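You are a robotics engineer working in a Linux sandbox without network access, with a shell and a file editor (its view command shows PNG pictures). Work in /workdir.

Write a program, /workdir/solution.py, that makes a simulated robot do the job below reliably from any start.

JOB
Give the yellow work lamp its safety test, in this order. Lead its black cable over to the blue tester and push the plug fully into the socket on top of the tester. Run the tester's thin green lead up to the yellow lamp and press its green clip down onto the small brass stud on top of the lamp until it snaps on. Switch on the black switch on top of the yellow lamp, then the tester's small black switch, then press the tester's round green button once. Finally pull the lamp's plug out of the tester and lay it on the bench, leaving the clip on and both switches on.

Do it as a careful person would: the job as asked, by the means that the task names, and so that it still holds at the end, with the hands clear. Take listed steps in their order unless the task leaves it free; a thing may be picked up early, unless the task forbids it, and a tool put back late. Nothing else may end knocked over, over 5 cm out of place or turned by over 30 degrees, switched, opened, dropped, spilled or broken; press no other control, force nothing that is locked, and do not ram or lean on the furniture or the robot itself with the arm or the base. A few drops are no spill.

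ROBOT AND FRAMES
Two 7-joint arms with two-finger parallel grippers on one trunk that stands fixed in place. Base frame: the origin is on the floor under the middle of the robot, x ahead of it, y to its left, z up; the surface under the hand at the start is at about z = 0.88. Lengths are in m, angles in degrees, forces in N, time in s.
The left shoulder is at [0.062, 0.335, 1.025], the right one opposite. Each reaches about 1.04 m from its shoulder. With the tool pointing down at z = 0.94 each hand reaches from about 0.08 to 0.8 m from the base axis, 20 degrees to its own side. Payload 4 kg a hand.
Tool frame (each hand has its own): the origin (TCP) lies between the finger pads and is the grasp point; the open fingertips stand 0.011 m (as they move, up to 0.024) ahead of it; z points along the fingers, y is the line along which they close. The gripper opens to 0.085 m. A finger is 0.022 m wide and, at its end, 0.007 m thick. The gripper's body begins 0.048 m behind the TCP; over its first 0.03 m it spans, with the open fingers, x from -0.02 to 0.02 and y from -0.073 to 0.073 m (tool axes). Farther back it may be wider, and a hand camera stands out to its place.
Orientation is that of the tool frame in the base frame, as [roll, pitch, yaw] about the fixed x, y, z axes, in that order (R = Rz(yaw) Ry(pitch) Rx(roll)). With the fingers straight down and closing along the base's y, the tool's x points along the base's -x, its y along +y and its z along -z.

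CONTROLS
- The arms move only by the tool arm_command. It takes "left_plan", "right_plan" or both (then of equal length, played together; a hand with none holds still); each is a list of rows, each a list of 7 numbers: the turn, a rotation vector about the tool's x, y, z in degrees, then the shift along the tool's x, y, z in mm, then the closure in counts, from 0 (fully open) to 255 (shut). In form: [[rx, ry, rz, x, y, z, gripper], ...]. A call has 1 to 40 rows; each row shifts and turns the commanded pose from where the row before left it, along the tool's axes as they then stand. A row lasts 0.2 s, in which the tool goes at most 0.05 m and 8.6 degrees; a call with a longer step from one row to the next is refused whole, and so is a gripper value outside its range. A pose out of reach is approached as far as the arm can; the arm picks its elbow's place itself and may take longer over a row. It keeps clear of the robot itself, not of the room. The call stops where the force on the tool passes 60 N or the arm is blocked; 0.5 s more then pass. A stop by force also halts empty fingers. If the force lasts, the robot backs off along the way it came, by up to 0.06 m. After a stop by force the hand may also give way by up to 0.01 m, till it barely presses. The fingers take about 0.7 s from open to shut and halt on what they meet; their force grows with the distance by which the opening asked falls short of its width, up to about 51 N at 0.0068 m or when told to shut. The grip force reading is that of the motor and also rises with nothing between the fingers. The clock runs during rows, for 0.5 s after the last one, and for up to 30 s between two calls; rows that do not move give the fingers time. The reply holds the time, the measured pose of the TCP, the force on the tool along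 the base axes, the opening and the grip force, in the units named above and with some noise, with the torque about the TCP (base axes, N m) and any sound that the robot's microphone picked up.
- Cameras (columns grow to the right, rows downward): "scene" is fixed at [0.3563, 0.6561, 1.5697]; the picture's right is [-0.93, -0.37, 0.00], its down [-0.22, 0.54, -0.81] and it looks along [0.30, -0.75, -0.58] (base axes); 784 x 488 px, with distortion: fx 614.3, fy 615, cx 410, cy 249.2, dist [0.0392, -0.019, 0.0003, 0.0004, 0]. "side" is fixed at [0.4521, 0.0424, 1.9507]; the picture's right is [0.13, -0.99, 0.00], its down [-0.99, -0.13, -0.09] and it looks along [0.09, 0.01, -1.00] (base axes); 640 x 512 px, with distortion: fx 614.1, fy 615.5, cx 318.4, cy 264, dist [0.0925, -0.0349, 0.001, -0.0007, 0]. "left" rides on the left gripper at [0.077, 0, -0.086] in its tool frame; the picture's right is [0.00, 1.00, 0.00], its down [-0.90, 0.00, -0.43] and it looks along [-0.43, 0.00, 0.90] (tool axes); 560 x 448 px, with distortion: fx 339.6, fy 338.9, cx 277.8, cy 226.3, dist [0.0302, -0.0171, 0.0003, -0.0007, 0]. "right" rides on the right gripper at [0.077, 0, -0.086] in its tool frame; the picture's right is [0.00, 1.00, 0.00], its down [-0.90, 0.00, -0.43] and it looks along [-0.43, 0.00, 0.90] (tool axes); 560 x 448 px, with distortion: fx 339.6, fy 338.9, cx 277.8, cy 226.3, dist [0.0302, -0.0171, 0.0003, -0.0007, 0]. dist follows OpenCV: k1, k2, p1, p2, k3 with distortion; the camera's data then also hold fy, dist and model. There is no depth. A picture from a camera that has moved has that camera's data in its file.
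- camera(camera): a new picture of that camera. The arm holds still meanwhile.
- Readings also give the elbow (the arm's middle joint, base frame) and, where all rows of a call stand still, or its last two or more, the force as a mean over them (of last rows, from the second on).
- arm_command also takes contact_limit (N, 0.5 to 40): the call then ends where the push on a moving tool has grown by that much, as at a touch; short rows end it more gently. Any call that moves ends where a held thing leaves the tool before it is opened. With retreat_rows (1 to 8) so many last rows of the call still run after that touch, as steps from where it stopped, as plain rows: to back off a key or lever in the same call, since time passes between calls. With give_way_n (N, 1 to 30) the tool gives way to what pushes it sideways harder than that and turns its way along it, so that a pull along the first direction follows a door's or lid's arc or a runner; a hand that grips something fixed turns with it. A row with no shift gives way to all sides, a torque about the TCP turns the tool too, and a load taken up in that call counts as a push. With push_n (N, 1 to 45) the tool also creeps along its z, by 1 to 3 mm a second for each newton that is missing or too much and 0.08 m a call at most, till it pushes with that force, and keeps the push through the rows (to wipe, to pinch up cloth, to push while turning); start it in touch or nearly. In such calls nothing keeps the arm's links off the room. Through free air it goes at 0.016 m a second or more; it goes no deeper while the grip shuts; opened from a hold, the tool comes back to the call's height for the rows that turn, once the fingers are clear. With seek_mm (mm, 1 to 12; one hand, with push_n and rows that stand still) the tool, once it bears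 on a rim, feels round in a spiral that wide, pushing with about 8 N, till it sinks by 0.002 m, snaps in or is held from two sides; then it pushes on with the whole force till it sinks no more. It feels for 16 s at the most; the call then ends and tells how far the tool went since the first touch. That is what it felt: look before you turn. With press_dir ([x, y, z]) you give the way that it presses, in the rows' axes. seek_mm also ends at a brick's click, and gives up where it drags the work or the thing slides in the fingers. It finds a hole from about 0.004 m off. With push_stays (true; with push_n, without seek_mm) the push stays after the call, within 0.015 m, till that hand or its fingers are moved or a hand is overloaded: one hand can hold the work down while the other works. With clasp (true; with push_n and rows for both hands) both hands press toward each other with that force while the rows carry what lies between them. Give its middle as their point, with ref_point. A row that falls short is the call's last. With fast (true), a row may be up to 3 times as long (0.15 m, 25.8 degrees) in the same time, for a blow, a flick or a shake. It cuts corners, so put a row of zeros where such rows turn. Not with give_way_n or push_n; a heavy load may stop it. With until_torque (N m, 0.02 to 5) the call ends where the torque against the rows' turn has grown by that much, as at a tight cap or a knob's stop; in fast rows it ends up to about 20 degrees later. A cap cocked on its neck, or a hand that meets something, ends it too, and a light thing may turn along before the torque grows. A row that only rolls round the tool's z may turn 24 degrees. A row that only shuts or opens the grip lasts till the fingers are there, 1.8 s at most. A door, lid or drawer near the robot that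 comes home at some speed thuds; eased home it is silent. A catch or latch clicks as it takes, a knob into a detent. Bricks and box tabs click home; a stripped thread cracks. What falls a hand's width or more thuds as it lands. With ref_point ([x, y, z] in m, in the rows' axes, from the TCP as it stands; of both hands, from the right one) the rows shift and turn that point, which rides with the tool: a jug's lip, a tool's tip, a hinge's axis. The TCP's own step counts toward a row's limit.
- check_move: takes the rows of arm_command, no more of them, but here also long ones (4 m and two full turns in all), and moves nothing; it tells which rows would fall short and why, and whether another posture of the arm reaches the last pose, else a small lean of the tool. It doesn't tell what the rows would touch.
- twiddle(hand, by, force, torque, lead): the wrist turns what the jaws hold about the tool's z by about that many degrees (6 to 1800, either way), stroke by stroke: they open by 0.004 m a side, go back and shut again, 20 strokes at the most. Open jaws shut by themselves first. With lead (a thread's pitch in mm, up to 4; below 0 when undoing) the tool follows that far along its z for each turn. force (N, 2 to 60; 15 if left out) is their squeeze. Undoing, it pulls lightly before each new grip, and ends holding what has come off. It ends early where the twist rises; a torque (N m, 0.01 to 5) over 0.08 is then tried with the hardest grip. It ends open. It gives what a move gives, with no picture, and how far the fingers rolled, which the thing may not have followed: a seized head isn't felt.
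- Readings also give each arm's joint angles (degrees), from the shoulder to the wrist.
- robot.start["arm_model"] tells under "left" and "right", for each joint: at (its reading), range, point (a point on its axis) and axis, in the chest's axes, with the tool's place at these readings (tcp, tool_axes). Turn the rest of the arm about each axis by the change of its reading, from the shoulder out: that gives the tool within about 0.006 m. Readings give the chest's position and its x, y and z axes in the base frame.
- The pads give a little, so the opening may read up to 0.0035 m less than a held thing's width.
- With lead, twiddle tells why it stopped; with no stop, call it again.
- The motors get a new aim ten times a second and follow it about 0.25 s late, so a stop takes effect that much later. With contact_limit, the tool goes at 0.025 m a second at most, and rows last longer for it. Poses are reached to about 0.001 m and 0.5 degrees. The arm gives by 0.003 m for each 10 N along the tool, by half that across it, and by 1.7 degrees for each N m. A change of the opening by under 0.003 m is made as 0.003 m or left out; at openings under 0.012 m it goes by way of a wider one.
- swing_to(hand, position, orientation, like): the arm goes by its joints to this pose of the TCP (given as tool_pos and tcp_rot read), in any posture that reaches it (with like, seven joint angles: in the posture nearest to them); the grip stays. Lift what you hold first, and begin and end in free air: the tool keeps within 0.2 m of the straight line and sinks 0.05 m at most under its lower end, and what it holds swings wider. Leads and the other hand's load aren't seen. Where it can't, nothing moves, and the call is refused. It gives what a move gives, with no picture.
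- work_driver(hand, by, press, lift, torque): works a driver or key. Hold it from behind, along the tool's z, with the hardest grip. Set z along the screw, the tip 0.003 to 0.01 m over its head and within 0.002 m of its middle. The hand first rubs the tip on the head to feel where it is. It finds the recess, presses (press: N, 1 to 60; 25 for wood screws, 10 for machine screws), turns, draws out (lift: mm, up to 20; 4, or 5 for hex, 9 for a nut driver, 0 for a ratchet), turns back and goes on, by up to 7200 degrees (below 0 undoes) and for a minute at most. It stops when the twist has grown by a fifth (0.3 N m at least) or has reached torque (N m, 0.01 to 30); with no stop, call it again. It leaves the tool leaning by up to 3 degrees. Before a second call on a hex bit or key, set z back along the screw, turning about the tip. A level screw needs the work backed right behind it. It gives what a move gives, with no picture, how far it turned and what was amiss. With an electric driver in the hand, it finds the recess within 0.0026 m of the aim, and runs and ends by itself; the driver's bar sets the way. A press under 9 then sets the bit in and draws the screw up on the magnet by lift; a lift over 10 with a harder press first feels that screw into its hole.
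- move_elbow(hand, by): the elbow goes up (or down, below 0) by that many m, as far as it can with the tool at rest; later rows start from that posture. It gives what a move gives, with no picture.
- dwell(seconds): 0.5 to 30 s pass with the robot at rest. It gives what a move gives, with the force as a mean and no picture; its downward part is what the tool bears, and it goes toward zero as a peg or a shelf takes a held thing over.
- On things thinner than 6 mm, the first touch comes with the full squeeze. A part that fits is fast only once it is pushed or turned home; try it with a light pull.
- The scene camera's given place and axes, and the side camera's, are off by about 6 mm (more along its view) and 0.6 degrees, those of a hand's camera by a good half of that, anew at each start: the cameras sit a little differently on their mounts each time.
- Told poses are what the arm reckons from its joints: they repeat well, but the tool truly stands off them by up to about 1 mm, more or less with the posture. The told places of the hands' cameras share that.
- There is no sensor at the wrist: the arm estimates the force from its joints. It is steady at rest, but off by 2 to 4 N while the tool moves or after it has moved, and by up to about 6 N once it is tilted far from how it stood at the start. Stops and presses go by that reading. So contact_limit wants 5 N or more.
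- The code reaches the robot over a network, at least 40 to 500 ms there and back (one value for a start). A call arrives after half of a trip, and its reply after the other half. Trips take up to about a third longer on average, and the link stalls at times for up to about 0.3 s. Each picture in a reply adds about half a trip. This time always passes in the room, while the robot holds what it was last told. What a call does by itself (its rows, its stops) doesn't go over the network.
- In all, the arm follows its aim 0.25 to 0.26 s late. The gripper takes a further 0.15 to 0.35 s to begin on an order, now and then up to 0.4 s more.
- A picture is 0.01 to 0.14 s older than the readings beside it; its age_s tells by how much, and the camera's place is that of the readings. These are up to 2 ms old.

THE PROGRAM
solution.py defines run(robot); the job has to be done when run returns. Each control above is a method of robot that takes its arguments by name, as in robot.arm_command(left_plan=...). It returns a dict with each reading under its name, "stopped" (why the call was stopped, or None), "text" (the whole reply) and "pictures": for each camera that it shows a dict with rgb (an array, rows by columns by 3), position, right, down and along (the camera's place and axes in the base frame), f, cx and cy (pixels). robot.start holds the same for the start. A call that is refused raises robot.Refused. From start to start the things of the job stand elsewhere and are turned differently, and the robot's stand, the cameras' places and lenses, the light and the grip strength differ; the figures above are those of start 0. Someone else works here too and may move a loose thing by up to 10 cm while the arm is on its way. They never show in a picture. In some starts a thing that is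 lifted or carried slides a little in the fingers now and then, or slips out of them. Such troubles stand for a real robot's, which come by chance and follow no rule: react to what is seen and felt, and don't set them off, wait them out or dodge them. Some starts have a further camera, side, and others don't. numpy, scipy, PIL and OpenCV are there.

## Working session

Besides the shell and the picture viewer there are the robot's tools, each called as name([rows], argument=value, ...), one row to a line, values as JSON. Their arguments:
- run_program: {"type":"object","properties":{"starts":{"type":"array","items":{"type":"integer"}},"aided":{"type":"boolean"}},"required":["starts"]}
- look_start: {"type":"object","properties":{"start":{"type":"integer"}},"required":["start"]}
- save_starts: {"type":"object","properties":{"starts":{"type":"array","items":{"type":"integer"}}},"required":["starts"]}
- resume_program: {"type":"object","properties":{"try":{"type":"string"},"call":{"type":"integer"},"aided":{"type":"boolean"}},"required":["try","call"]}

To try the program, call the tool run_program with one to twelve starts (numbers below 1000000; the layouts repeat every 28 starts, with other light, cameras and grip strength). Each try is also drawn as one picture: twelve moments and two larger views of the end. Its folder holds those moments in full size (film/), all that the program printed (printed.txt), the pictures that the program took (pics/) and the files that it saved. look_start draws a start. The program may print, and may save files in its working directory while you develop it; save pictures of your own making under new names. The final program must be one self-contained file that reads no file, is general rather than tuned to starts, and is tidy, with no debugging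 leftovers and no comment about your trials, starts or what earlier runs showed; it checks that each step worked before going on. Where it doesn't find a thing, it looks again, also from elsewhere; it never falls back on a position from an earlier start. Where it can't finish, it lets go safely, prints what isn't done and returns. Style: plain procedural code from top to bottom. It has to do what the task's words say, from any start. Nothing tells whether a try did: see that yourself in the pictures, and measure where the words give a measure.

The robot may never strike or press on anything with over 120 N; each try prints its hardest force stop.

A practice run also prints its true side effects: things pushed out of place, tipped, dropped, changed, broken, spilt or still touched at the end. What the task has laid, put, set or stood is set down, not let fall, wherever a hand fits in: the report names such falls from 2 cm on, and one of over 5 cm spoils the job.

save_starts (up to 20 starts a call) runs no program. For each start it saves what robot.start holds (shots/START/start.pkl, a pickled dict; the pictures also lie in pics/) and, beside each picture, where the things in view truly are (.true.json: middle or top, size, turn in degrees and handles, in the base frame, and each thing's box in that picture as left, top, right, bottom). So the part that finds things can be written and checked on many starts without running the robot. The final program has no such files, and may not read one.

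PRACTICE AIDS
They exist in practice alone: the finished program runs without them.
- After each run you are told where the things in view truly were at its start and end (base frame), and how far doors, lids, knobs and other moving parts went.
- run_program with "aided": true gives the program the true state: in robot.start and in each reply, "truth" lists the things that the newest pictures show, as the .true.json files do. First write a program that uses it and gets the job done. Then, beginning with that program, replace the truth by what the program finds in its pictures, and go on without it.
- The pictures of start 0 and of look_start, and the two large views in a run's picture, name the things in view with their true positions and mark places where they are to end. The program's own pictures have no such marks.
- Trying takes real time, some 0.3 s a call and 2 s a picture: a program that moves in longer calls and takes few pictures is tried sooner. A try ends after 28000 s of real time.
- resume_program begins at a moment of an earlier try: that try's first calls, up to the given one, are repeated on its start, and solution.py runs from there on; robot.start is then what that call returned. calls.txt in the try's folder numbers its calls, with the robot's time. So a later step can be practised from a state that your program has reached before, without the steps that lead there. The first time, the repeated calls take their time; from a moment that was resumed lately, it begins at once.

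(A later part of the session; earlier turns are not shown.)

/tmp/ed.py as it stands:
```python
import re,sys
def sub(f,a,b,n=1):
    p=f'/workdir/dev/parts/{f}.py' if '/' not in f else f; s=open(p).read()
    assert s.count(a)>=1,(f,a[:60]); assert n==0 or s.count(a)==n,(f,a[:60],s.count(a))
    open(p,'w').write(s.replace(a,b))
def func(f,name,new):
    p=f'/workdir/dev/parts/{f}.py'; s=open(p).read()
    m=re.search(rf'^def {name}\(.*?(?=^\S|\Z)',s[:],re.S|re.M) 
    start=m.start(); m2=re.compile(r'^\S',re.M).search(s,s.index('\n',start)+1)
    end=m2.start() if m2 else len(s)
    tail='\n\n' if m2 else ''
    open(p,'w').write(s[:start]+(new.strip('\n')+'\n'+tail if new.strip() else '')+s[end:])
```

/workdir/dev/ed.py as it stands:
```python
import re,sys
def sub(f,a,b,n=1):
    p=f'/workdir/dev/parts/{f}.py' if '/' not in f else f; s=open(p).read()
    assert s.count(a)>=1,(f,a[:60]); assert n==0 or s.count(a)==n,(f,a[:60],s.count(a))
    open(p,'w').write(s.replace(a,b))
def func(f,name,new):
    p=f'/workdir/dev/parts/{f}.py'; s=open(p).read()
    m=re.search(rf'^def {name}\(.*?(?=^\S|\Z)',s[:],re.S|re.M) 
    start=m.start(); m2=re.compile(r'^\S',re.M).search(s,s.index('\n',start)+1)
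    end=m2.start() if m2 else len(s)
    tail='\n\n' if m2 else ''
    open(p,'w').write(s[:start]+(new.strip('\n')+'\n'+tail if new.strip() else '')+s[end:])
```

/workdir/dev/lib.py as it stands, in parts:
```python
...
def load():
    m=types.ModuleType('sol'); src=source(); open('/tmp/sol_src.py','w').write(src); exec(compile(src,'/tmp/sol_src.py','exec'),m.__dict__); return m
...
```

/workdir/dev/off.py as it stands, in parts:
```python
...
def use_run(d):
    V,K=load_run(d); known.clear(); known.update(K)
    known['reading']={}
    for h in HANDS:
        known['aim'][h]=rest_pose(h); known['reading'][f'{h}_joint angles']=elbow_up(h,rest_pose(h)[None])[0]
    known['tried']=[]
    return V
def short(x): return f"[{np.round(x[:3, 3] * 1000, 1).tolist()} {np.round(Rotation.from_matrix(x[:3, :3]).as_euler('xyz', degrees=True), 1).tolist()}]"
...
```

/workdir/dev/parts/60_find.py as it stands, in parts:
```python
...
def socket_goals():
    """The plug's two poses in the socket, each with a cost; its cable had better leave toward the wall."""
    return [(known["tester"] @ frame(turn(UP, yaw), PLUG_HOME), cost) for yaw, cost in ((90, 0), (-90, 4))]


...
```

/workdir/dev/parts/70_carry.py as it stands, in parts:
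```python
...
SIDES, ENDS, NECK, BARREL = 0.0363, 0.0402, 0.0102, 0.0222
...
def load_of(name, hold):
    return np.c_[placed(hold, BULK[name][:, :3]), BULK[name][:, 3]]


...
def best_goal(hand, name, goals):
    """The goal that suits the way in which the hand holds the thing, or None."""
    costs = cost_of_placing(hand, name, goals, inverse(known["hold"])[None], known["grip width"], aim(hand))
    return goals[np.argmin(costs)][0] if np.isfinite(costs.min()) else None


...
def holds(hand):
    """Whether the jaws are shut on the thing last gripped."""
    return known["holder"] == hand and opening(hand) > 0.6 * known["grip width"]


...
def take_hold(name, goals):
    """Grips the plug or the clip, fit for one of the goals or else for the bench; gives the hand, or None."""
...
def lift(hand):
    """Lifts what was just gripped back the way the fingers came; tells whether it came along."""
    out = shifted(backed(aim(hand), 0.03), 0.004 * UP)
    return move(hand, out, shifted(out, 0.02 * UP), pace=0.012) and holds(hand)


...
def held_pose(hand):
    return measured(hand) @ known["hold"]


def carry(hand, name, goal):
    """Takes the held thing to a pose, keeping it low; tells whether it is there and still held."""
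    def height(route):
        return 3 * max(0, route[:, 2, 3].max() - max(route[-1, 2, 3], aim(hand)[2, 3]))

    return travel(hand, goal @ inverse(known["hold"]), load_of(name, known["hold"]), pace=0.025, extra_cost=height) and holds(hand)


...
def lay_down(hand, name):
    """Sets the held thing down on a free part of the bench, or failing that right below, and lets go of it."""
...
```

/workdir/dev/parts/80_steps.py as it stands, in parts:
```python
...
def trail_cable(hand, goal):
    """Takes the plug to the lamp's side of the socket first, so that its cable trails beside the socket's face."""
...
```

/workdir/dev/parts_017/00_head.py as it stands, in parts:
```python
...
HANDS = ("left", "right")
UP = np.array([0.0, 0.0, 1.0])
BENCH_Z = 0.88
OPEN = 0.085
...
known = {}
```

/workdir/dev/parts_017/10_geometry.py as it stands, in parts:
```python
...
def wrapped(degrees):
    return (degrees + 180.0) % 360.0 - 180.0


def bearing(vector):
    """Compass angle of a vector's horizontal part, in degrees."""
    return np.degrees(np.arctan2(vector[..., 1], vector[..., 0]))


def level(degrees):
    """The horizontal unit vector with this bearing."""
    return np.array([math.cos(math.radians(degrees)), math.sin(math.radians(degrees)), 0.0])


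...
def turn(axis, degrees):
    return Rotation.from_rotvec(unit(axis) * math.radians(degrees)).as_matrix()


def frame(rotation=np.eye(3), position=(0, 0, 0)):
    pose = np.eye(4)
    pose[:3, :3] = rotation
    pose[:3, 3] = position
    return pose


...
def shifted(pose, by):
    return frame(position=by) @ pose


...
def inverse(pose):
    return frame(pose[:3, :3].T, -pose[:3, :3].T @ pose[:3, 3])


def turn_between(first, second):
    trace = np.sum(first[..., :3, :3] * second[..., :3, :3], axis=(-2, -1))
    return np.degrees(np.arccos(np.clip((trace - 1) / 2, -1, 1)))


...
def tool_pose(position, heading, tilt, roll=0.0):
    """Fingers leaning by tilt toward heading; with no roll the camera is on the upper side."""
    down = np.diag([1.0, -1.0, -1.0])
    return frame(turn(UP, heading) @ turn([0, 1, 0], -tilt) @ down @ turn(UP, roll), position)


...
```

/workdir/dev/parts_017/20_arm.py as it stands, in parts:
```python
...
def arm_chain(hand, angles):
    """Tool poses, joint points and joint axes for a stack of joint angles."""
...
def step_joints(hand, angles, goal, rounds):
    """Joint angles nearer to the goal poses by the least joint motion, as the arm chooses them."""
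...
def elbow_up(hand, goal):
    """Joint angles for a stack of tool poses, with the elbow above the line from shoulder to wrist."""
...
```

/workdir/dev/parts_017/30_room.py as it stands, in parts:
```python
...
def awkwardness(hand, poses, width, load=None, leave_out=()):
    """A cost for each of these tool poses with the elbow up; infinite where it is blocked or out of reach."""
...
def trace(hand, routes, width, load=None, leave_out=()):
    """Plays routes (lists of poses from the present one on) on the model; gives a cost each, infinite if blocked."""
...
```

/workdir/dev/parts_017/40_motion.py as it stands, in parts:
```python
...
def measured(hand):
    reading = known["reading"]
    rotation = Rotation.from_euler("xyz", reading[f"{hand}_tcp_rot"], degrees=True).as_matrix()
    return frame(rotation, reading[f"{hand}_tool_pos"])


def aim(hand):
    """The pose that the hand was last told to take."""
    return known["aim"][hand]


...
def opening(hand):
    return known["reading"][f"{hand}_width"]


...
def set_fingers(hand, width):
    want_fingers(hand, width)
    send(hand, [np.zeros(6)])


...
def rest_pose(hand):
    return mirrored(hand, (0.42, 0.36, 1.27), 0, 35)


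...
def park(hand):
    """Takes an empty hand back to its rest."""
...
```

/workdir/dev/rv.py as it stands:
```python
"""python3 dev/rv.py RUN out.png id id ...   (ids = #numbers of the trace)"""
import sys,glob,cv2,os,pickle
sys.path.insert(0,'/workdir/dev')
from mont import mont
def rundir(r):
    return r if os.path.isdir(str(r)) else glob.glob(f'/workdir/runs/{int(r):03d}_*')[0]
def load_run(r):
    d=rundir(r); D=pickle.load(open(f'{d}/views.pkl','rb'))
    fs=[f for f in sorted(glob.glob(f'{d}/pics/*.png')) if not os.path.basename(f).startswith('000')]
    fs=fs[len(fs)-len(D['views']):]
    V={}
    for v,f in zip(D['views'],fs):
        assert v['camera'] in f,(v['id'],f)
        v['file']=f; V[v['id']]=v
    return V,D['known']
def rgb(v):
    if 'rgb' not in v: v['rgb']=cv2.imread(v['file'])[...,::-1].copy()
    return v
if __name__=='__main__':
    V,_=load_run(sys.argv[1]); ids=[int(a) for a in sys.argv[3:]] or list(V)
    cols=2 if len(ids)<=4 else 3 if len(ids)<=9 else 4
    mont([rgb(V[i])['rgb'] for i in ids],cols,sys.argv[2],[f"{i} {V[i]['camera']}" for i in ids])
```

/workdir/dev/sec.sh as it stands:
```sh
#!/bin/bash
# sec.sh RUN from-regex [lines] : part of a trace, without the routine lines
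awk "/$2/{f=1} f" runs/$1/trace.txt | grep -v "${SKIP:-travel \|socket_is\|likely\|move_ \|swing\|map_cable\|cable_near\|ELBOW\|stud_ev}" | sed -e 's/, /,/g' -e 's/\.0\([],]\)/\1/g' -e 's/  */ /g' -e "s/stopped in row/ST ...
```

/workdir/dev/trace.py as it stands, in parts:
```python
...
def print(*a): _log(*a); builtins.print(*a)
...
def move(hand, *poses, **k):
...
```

View /workdir/runs/028_start43/film.png

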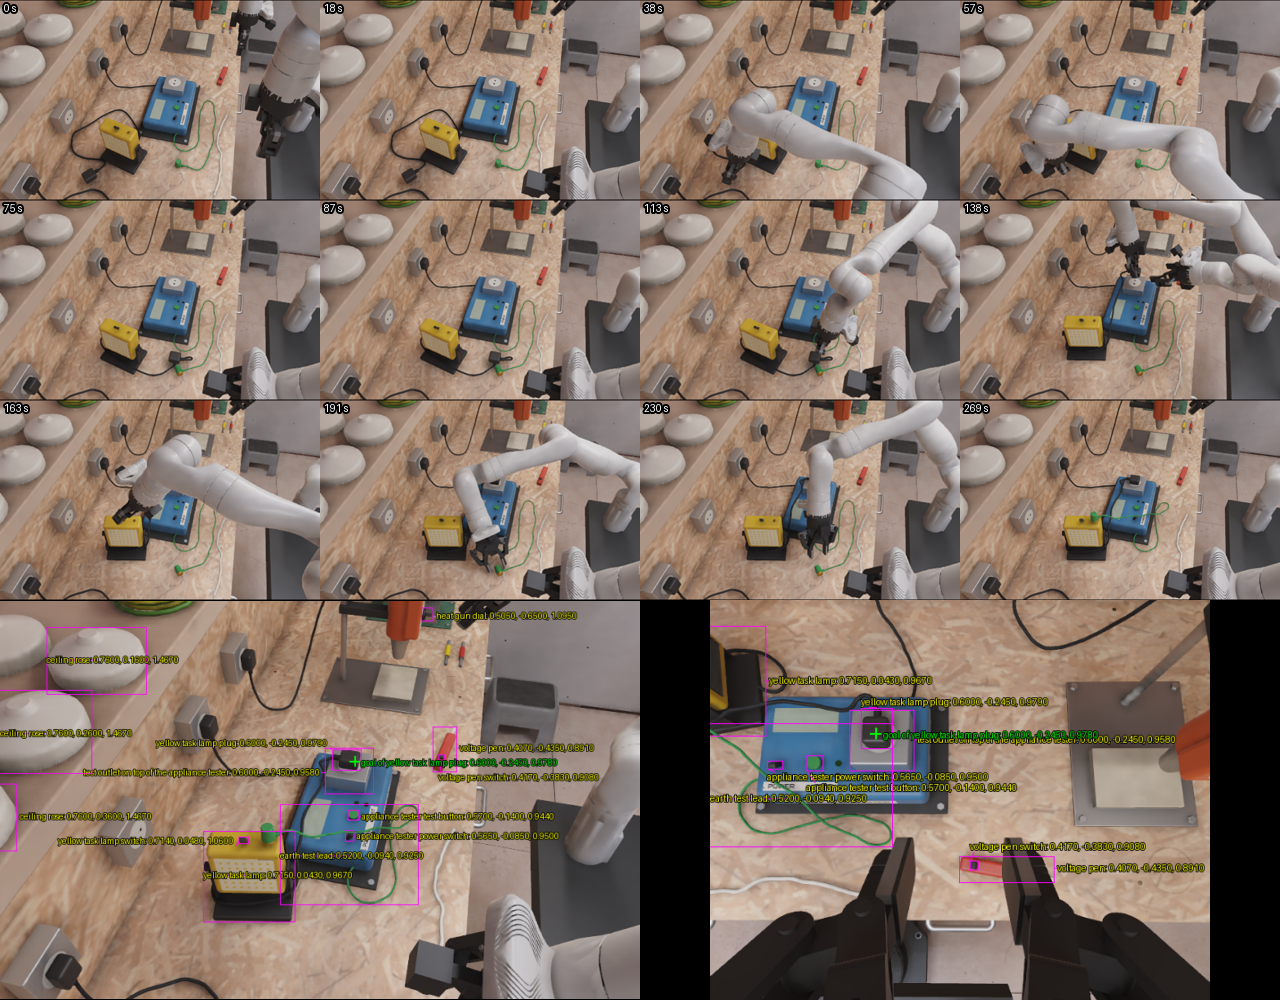

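```bash
cd /workdir; cat > /tmp/w1.py <<'E'
import json,glob,numpy as np,cv2
w=lambda d:(d+180)%360-180
ims=[]
for s in range(28):
    T={}
    for f in glob.glob(f'shots/{s}/pics/*.true.json'):
        j=json.load(open(f)); j=j if isinstance(j,list) else j.get('things',j)
        for t in j: T[t['name']]=t
    try:
        L=T['yellow task lamp']; P=T['yellow task lamp plug']; S=[t for n,t in T.items() if n.startswith('test outlet')][0]
    except Exception as e: print(s,'missing',e); continue
    b=lambda t:np.degrees(np.arctan2(t['centre'][1]-L['centre'][1],t['centre'][0]-L['centre'][0]))
    wound=w(b(P)-L['yaw']-90); sweep=w(b(S)-b(P))
    print(s,'lamp',L['centre'][:2],L['yaw'],'plug',P['centre'],P['yaw'],P['tilt'],'wound %.0f sweep %.0f sum %.0f'%(wound,sweep,wound+sweep),'dist %.2f'%np.hypot(*(np.array(S['centre'])-L['centre'])[:2]))
    if abs(wound)>110 or abs(wound+sweep)>180:
        im=cv2.imread(glob.glob(f'shots/{s}/pics/*scene.png')[0]); im=cv2.resize(im,(588,366)); cv2.putText(im,f'{s} w{wound:.0f} s{sweep:.0f}',(5,25),0,0.8,(0,0,255),2); ims.append(im)
while len(ims)%3: ims.append(ims[0]*0)
cv2.imwrite('/tmp/a.png',np.vstack([np.hstack(ims[k:k+3]) for k in range(0,len(ims),3)]))
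E
python3 /tmp/w1.py
```

```text
0 lamp [0.613, 0.248] 11.0 plug [0.871, 0.069, 0.902] 174.0 15 wound -136 sweep -57 sum -193 dist 0.44
1 lamp [0.545, 0.397] 105.0 plug [0.926, 0.038, 0.902] -175.0 1 wound 122 sweep -37 sum 85 dist 0.60
2 lamp [0.548, 0.254] -26.0 plug [0.744, 0.128, 0.902] 169.0 3 wound -97 sweep -57 sum -154 dist 0.45
3 lamp [0.598, 0.276] 106.0 plug [0.685, 0.065, 0.902] -36.0 1 wound 96 sweep -28 sum 68 dist 0.47
4 lamp [0.614, 0.165] -173.0 plug [0.752, 0.047, 0.902] 173.0 1 wound 42 sweep -61 sum -19 dist 0.32
5 lamp [0.434, 0.33] -139.0 plug [0.786, -0.051, 0.902] -103.0 2 wound 2 sweep -31 sum -30 dist 0.59
6 lamp [0.494, 0.356] -163.0 plug [0.901, 0.158, 0.901] -162.0 20 wound 47 sweep -48 sum -1 dist 0.57
7 lamp [0.55, 0.272] 169.0 plug [0.822, 0.161, 0.902] -116.0 0 wound 79 sweep -68 sum 11 dist 0.47
8 lamp [0.539, 0.28] 72.0 plug [0.879, 0.124, 0.902] 178.0 17 wound 173 sweep -52 sum 121 dist 0.49
9 lamp [0.503, 0.35] 1.0 plug [0.708, 0.065, 0.9] 81.0 27 wound -145 sweep -21 sum -166 dist 0.56
10 lamp [0.555, 0.208] 13.0 plug [0.792, -0.186, 0.9] -58.0 27 wound -162 sweep -25 sum -187 dist 0.46
11 lamp [0.882, 0.081] 83.0 plug [0.918, -0.083, 0.902] -173.0 2 wound 109 sweep -48 sum 62 dist 0.40
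12 lamp [0.628, 0.284] 110.0 plug [0.788, 0.187, 0.902] 7.0 2 wound 129 sweep -69 sum 60 dist 0.44
13 lamp [0.61, 0.126] 88.0 plug [0.706, -0.009, 0.901] 52.0 18 wound 127 sweep -46 sum 81 dist 0.33
14 lamp [0.696, 0.152] 108.0 plug [0.794, -0.053, 0.902] 81.0 16 wound 98 sweep -32 sum 65 dist 0.40
15 lamp [0.718, 0.075] 167.0 plug [0.796, 0.187, 0.902] -40.0 1 wound 158 sweep -165 sum -7 dist 0.34
16 lamp [0.867, 0.073] 110.0 plug [0.748, 0.105, 0.902] 11.0 0 wound -35 sweep 66 sum 31 dist 0.34
17 lamp [0.553, 0.233] -173.0 plug [0.797, 0.086, 0.902] 80.0 1 wound 52 sweep -59 sum -7 dist 0.43
18 lamp [0.55, 0.278] 0.0 plug [0.904, -0.046, 0.902] 156.0 17 wound -132 sweep -36 sum -168 dist 0.48
19 lamp [0.746, 0.103] -162.0 plug [0.792, 0.241, 0.902] 73.0 8 wound 144 sweep 165 sum 309 dist 0.36
20 lamp [0.765, 0.007] -55.0 plug [0.742, 0.139, 0.898] -145.0 70 wound 65 sweep 130 sum 195 dist 0.33
21 lamp [0.409, 0.338] 9.0 plug [0.813, -0.071, 0.902] 161.0 12 wound -144 sweep -30 sum -174 dist 0.55
22 lamp [0.846, 0.197] -6.0 plug [0.833, -0.133, 0.902] -99.0 1 wound -176 sweep -30 sum -206 dist 0.46
23 lamp [0.477, 0.39] 109.0 plug [0.782, -0.098, 0.902] -144.0 8 wound 103 sweep -20 sum 83 dist 0.60
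24 lamp [0.664, 0.236] 126.0 plug [0.875, -0.052, 0.902] -24.0 7 wound 90 sweep -45 sum 46 dist 0.44
25 lamp [0.526, 0.259] 91.0 plug [0.9, -0.088, 0.902] -109.0 0 wound 136 sweep -33 sum 103 dist 0.52
26 lamp [0.529, 0.165] -178.0 plug [0.735, 0.128, 0.902] -115.0 2 wound 78 sweep -77 sum 1 dist 0.41
27 lamp [0.498, 0.218] 169.0 plug [0.865, 0.073, 0.902] 24.0 7 wound 79 sweep -55 sum 25 dist 0.43
```

View /tmp/a.png

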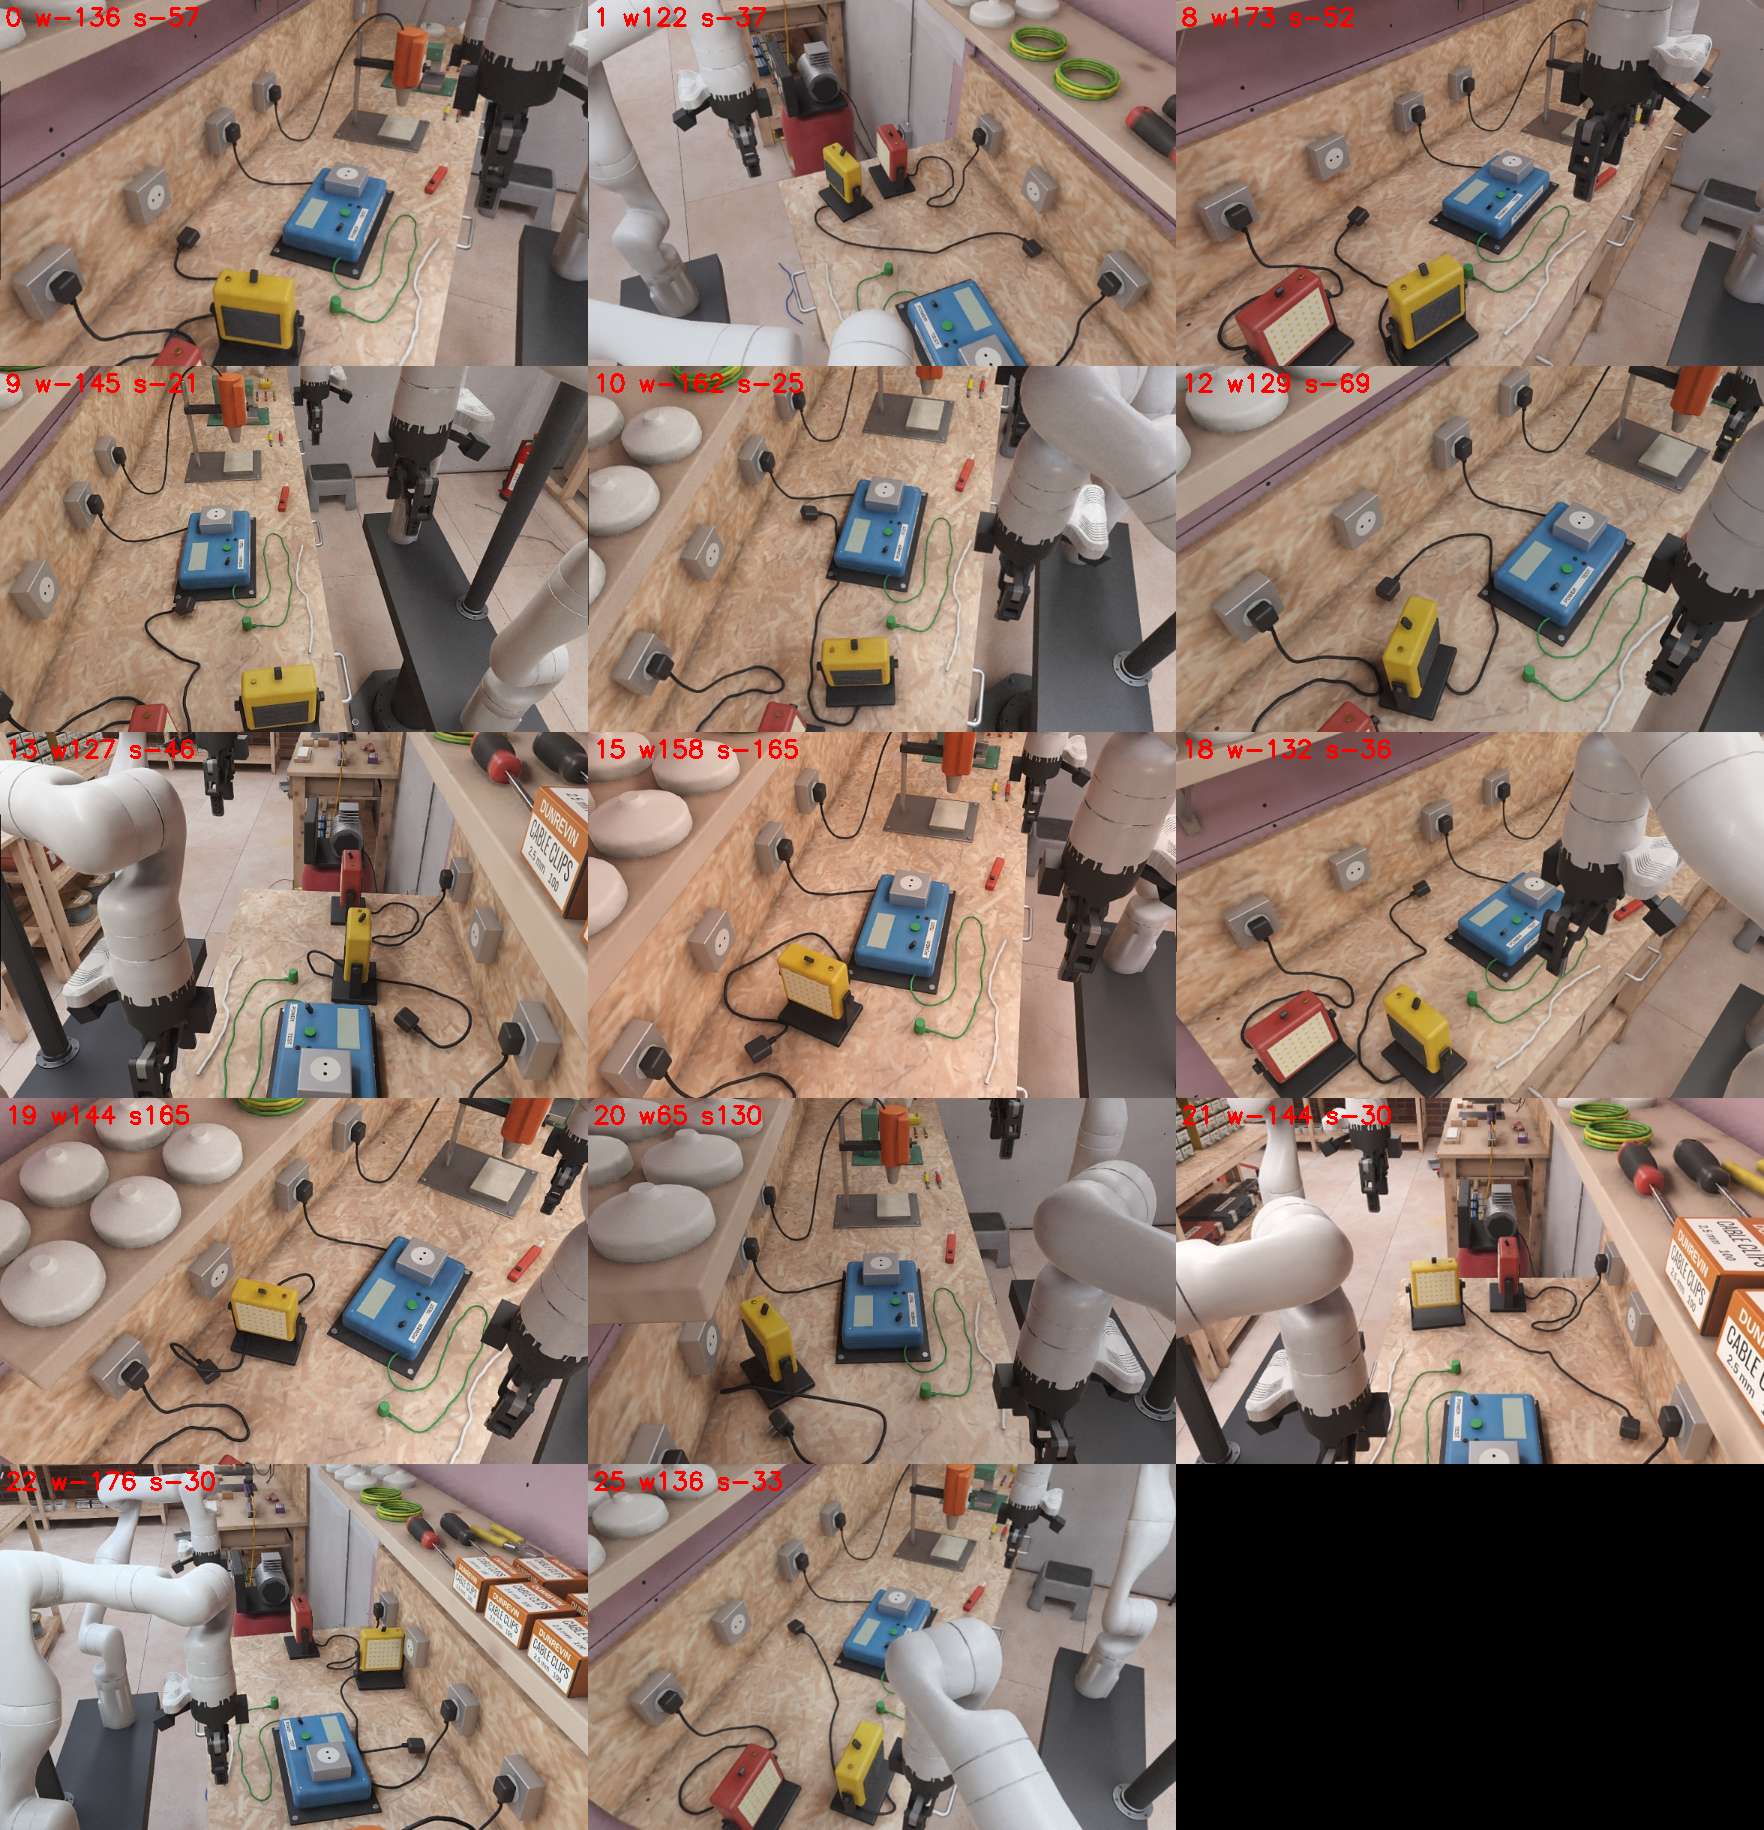

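```bash
cd /workdir; cat > dev/fake.py <<'E'
"""a kinematic stand-in for the robot; exec after off.py"""
class Fake:
    class Refused(Exception): pass
    def __init__(s): s.q={h:elbow_up(h,rest_pose(h)[None])[0] for h in HANDS}; s.w={h:OPEN for h in HANDS}; s.path=[]; s.block=0
    def reading(s):
        r={'text':'','stopped':None,'time_s':0.0}
        for h in HANDS:
            t,p,_=arm_chain(h,s.q[h][None]); r.update({f'{h}_joint angles':s.q[h],f'{h}_tool_pos':t[0,:3,3],f'{h}_tcp_rot':Rotation.from_matrix(t[0,:3,:3]).as_euler('xyz',degrees=True),f'{h}_width':max(s.w[h],s.block if known.get('holder')==h else 0),f'{h}_elbow':p[0,3],f'{h}_wrist_force':[0,0,0]})
        return r
    def arm_command(s,**k):
        for h in HANDS:
            g=arm_chain(h,s.q[h][None])[0][0]
            for row in k.get(h+'_plan',[]):
                g=g@frame(Rotation.from_rotvec(row[:3],degrees=True).as_matrix(),np.array(row[3:6])/1000)
                if k.get('contact_limit') and known.get('holder')==h and (g@known['hold'])[2,3]<BENCH_Z+0.02: break
                s.q[h]=step_joints(h,s.q[h][None],g[None],4)[0]; s.w[h]=OPEN*(1-row[6]/255); s.path.append((h,g))
        return s.reading()
    def move_elbow(s,hand,by): s.q[hand]=elbow_up(hand,arm_chain(hand,s.q[hand][None])[0])[0]; return s.reading()
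    def swing_to(s,hand,position,orientation,like): s.q[hand]=np.array(like); return s.reading()
def fake_start():
    f=Fake(); known.update({'robot':f,'reading':f.reading(),'holder':None,'closure':dict.fromkeys(HANDS,0),'tried':[],'sounds':[],'cable':np.zeros((0,3)),'random':np.random.default_rng(0),'clip is on':False}); known['aim']={h:measured(h) for h in HANDS}; return f
def close_on(hand,name,grip,width):
    move(hand,known[name]@grip); known['robot'].block=width
    known.update({"holder": hand, "hold": inverse(grip), "held": name, "firm": width!=NECK, "grip width": width}); set_fingers(hand,0); known["taken from"] = known.pop(name); return True
def first_poses(d):
    import re
    T=open(d+'/trace.txt').read()
    def P(m): return frame(Rotation.from_euler('xyz',eval(m[2]),degrees=True).as_matrix(),np.array(eval(m[1]))/1000)
    known['plug']=P(re.search(r'pose_in .* plug .*-> \(\[(\[[^]]*\]) (\[[^]]*\])',T))
    m=re.search(r'lamp (\[[^]]*\]) y([-\d.]+)',T); known['lamp']=frame(turn(UP,float(m[2])),eval(m[1])[:2]+[BENCH_Z]); known.pop('clip',None)
E
python3 - <<'E'
import sys; sys.path.insert(0,'/workdir/dev')
from ed import sub, func
func('70_carry','lead_round_lamp','''
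def lead_round_lamp(hand, goal):
    """Where the lamp is in the way, takes the plug past it on the side that does not wind the cable round it."""
    lamp, here = known["lamp"][:3, 3], held_pose(hand)
    wound, sweep = winding(here, goal)
    if abs(wound + sweep) > 230:
        sweep -= math.copysign(360, sweep)
    if abs(sweep) < 110:
        return
    places = [lamp + reach * level(bearing(here[:3, 3] - lamp) + sweep / 2) + rise * UP
              for reach in (0.1, 0.13) for rise in (0.1, 0.14, 0.18, 0.22, 0.26)]
    tools = np.array([tool_pose(place, heading, tilt, roll) for place in places for heading in range(-90, 91, 30)
                      for tilt in range(15, 76, 15) for roll in range(0, 360, 45)])
    costs = awkwardness(hand, tools, opening(hand), load_of("plug", known["hold"]))
    costs += 5 * tools[:, 2, 3] + (turn_between(tools, aim(hand)) / 60) ** 2
    for index in np.argsort(costs)[:min(3, np.isfinite(costs).sum())]:
        if carry(hand, "plug", tools[index] @ known["hold"]) or not holds(hand) or known["reading"]["stopped"]:
            return
''')
sub('70_carry','''def bench_goals(name):
    """Poses on free parts of the bench behind and beside the tester, each with a cost; the plug may lie on its side."""
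''','''def winding(here, there):
    """How far the cable of a plug here goes round the lamp from its back, and how much the straight way there adds."""
    lamp = known["lamp"]
    back, start, end = (bearing(way) for way in (lamp[:3, 1], (here - lamp)[:3, 3], (there - lamp)[:3, 3]))
    return wrapped(start - back), wrapped(end - start)


def bench_goals(name, here):
    """Poses on free parts of the bench behind and beside the tester, each with a cost; the plug may lie on its side."""
''')
sub('70_carry','''            for yaw in range(0, 360, 45) if stance''','''            if name == "plug":
                cost += max(0, abs(sum(winding(here, frame(position=spot)))) - 190) / 5
            for yaw in range(0, 360, 45) if stance''')
sub('70_carry',"for goal, cost in bench_goals(name)]","for goal, cost in bench_goals(name, known[name])]")
sub('70_carry',"    goals = bench_goals(name)\n","    goals = bench_goals(name, held_pose(hand))\n")
sub('80_steps','''    if not (lift(hand) and lead_round_lamp(hand, socket_goals()[0][0] if goal is None else goal)) or goal is None:
        return False
''','''    if lift(hand):
        lead_round_lamp(hand, socket_goals()[0][0])
    if goal is None or not holds(hand):
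        return False
''')
E
cat > /tmp/k1.py <<'E'
import warnings; warnings.simplefilter('ignore')
exec(open('/workdir/dev/off.py').read()); exec(open('/workdir/dev/fake.py').read())
import time
for d in sys.argv[1:]:
    d='/workdir/runs/'+d; use_run(d); f=fake_start(); first_poses(d); print(d,short(known['plug']),short(known['lamp']))
    for it in range(3):
        t=time.time(); hand=take_hold('plug',socket_goals())
        if not hand: print('no hold'); continue
        print(' hold',hand,known['grip width'],short(aim(hand)),'%.1f'%(time.time()-t))
        goal=best_goal(hand,'plug',socket_goals()) if known['firm'] else None
        lift(hand); n=len(f.path); t=time.time(); lead_round_lamp(hand,socket_goals()[0][0]); print(' halfway',short(held_pose(hand)),short(aim(hand)),'%.1f'%(time.time()-t))
        if goal is not None:
            trail_cable(hand,goal); print(' socket',carry(hand,'plug',shifted(goal,0.042*UP)),short(aim(hand)))
        else: lay_down(hand,'plug'); print(' laid',short(known['plug']))
        print('  path',[np.round(g[:3,3]*100).astype(int).tolist() for h,g in f.path[n::4]])
        if goal is not None: break
        park(hand)
E
python3 /tmp/k1.py 028_start43 028_start47 028_start48
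```

```text
/workdir/runs/028_start43 [[795.4, 187.2, 911.3] [0.5, 0.3, -39.4]] [[718.0, 75.0, 880.0] [0.0, 0.0, 167.0]]
 hold left 0.0102 [[769.6, 162.9, 929.3] [165.3, -0.5, 50.6]] 0.9
 halfway [[836.9, 55.2, 1086.5] [0.0, -30.0, -30.0]] [[808.0, 31.4, 1100.0] [135.0, 0.0, 60.0]] 0.7
 laid [[500.4, 44.8, 902.1] [-0.0, 0.0, -135.0]]
  path [[77, 17, 100], [79, 12, 105], [81, 5, 109], [77, 5, 112], [69, 8, 116], [61, 9, 112], [52, 11, 108], [43, 12, 104], [42, 11, 100], [48, 7, 95], [48, 7, 94], [48, 7, 93], [48, 7, 92], [48, 7, 93], [49, 8, 98]]
 hold right 0.0363 [[502.0, 43.2, 914.6] [180.0, -10.0, 135.0]] 2.3
 halfway [[504.1, 41.1, 955.6] [-0.0, -0.0, -135.0]] [[505.7, 39.5, 968.2] [180.0, -10.0, 135.0]] 0.0
 socket True [[597.6, -245.4, 1043.3] [180.0, -10.0, -0.1]]
  path [[51, 4, 97], [53, 4, 97], [56, 1, 99], [60, -4, 103], [60, -10, 104], [60, -16, 104], [60, -22, 104]]
/workdir/runs/028_start47 [[795.5, 241.5, 911.8] [8.8, -1.0, 73.2]] [[746.0, 103.0, 880.0] [0.0, 0.0, -162.0]]
 hold left 0.0363 [[790.0, 242.9, 926.3] [-178.9, -21.2, -17.2]] 1.1
 halfway [[848.0, 61.6, 1129.0] [-15.0, -0.0, 90.0]] [[837.0, 61.6, 1140.0] [180.0, -45.0, 0.0]] 0.7
 socket True [[541.6, -193.9, 1044.3] [179.8, -30.0, -0.3]]
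  path [[77, 25, 99], [76, 23, 105], [77, 16, 111], [77, 9, 117], [82, 6, 115], [80, 5, 114], [72, 1, 112], [65, -4, 110], [57, -9, 107], [54, -12, 104], [54, -18, 104]]
/workdir/runs/028_start48 [[735.0, 134.9, 900.7] [-0.2, 72.9, -144.9]] [[765.0, 7.0, 880.0] [0.0, 0.0, -55.0]]
 hold right 0.0102 [[707.2, 158.1, 916.9] [152.1, -0.1, 125.3]] 1.3
 halfway [[663.4, 6.0, 964.2] [0.0, 75.0, -150.0]] [[637.3, 31.4, 980.0] [150.0, 0.0, 120.0]] 0.9
 laid [[449.0, 45.5, 902.4] [-0.0, 0.0, 135.0]]
  path [[68, 15, 97], [61, 12, 97], [59, 6, 97], [64, 3, 98], [62, 5, 99], [59, 6, 99], [51, 8, 98], [49, 7, 95], [48, 6, 94], [48, 6, 93], [48, 6, 92], [48, 6, 92], [50, 4, 95]]
 hold right 0.0363 [[447.4, 44.0, 914.9] [180.0, -10.0, 45.0]] 2.2
 halfway [[445.3, 41.9, 955.9] [-0.0, 0.0, 135.0]] [[443.8, 40.3, 968.5] [180.0, -10.0, 45.0]] 0.0
 socket True [[546.5, -244.6, 1043.7] [-180.0, -10.0, -0.1]]
  path [[45, 4, 99], [49, -1, 102], [53, -9, 104], [55, -15, 104], [55, -21, 104]]
```

```bash
cd /workdir; for r in 028_start47 013_start15 016_start15 017_start19; do echo == $r; SKIP="socket_is\|likely\|move_ \|swing\|map_cable\|cable_near\|ELBOW\|stud_ev\|arm_c\|fit \|best_goal" W=150 dev/sec.sh $r "lead_round_lamp left|lead_round_lamp right" 7; done
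```

```text
== 028_start47
 55.0 lead_round_lamp left [[549.4,-194,988.8] [-0,0.2,89.6]]
 55.0 lead_round_lamp -> True
 55.0 trail_cable left [[549.4,-194,988.8] [-0,0.2,89.6]]
 61.9 travel left [[542.3,-103.9,1037] [179.8,-30,-0.3]] [[-0.002,0,0.019,0.028]] -> True
 61.9 trail_cable -> None
 64.2 travel left [[541.6,-193.9,1044.3] [179.8,-30,-0.3]] [[-0.002,0,0.019,0.028]] -> True
 67.7 travel right [[491.3,-296.4,1103.5] [180,-60,60]] None -> True
== 013_start15
== 016_start15
 148.9 lead_round_lamp left [[599,-244.2,988.9] [-0,-0,-90.3]]
 152.1 travel left [[802.8,36.8,1072.3] [-178.2,-40.2,-59.6]] [[-0.003,0,0.032,0.028]] -> True
 152.1 lead_round_lamp -> True
 156.2 travel left [[599.1,-225.4,1053.3] [180,-40,-90.3]] [[-0.003,0,0.032,0.028]] -> True
 158.6 travel right [[524.4,-287.6,1141.2] [180,-40,30]] None -> True
 158.6 #84 pic right plug [0.6,-0.243,1.021] y-90.0 t3 lamp [0.764,0.013,0.967] y104.0 t0 clip [0.52,0.07,0.897] y-90.0 t0
 158.6 #85 pic left plug [0.6,-0.243,1.021] y-90.0 t3 lamp [0.764,0.013,0.967] y104.0 t0 clip [0.52,0.07,0.897] y-90.0 t0
== 017_start19
 60.8 lead_round_lamp left [[548.9,-193.7,988.9] [-0,0.1,90]]
 60.8 lead_round_lamp -> True
 68.3 travel left [[535.1,-193.7,1044.3] [179.9,-20,0.1]] [[0.007,-0,0.021,0.028]] -> True
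 71.6 travel right [[490.3,-295.2,1102.6] [180,-60,60]] None -> True
 71.6 #33 pic right plug [0.55,-0.192,1.019] y90.0 t1 lamp [0.719,0.06,0.967] y-135.0 t0
 71.6 #34 pic left plug [0.55,-0.192,1.019] y90.0 t1 lamp [0.719,0.06,0.967] y-135.0 t0
 71.6 check_hold left plug (v34,v33)
```

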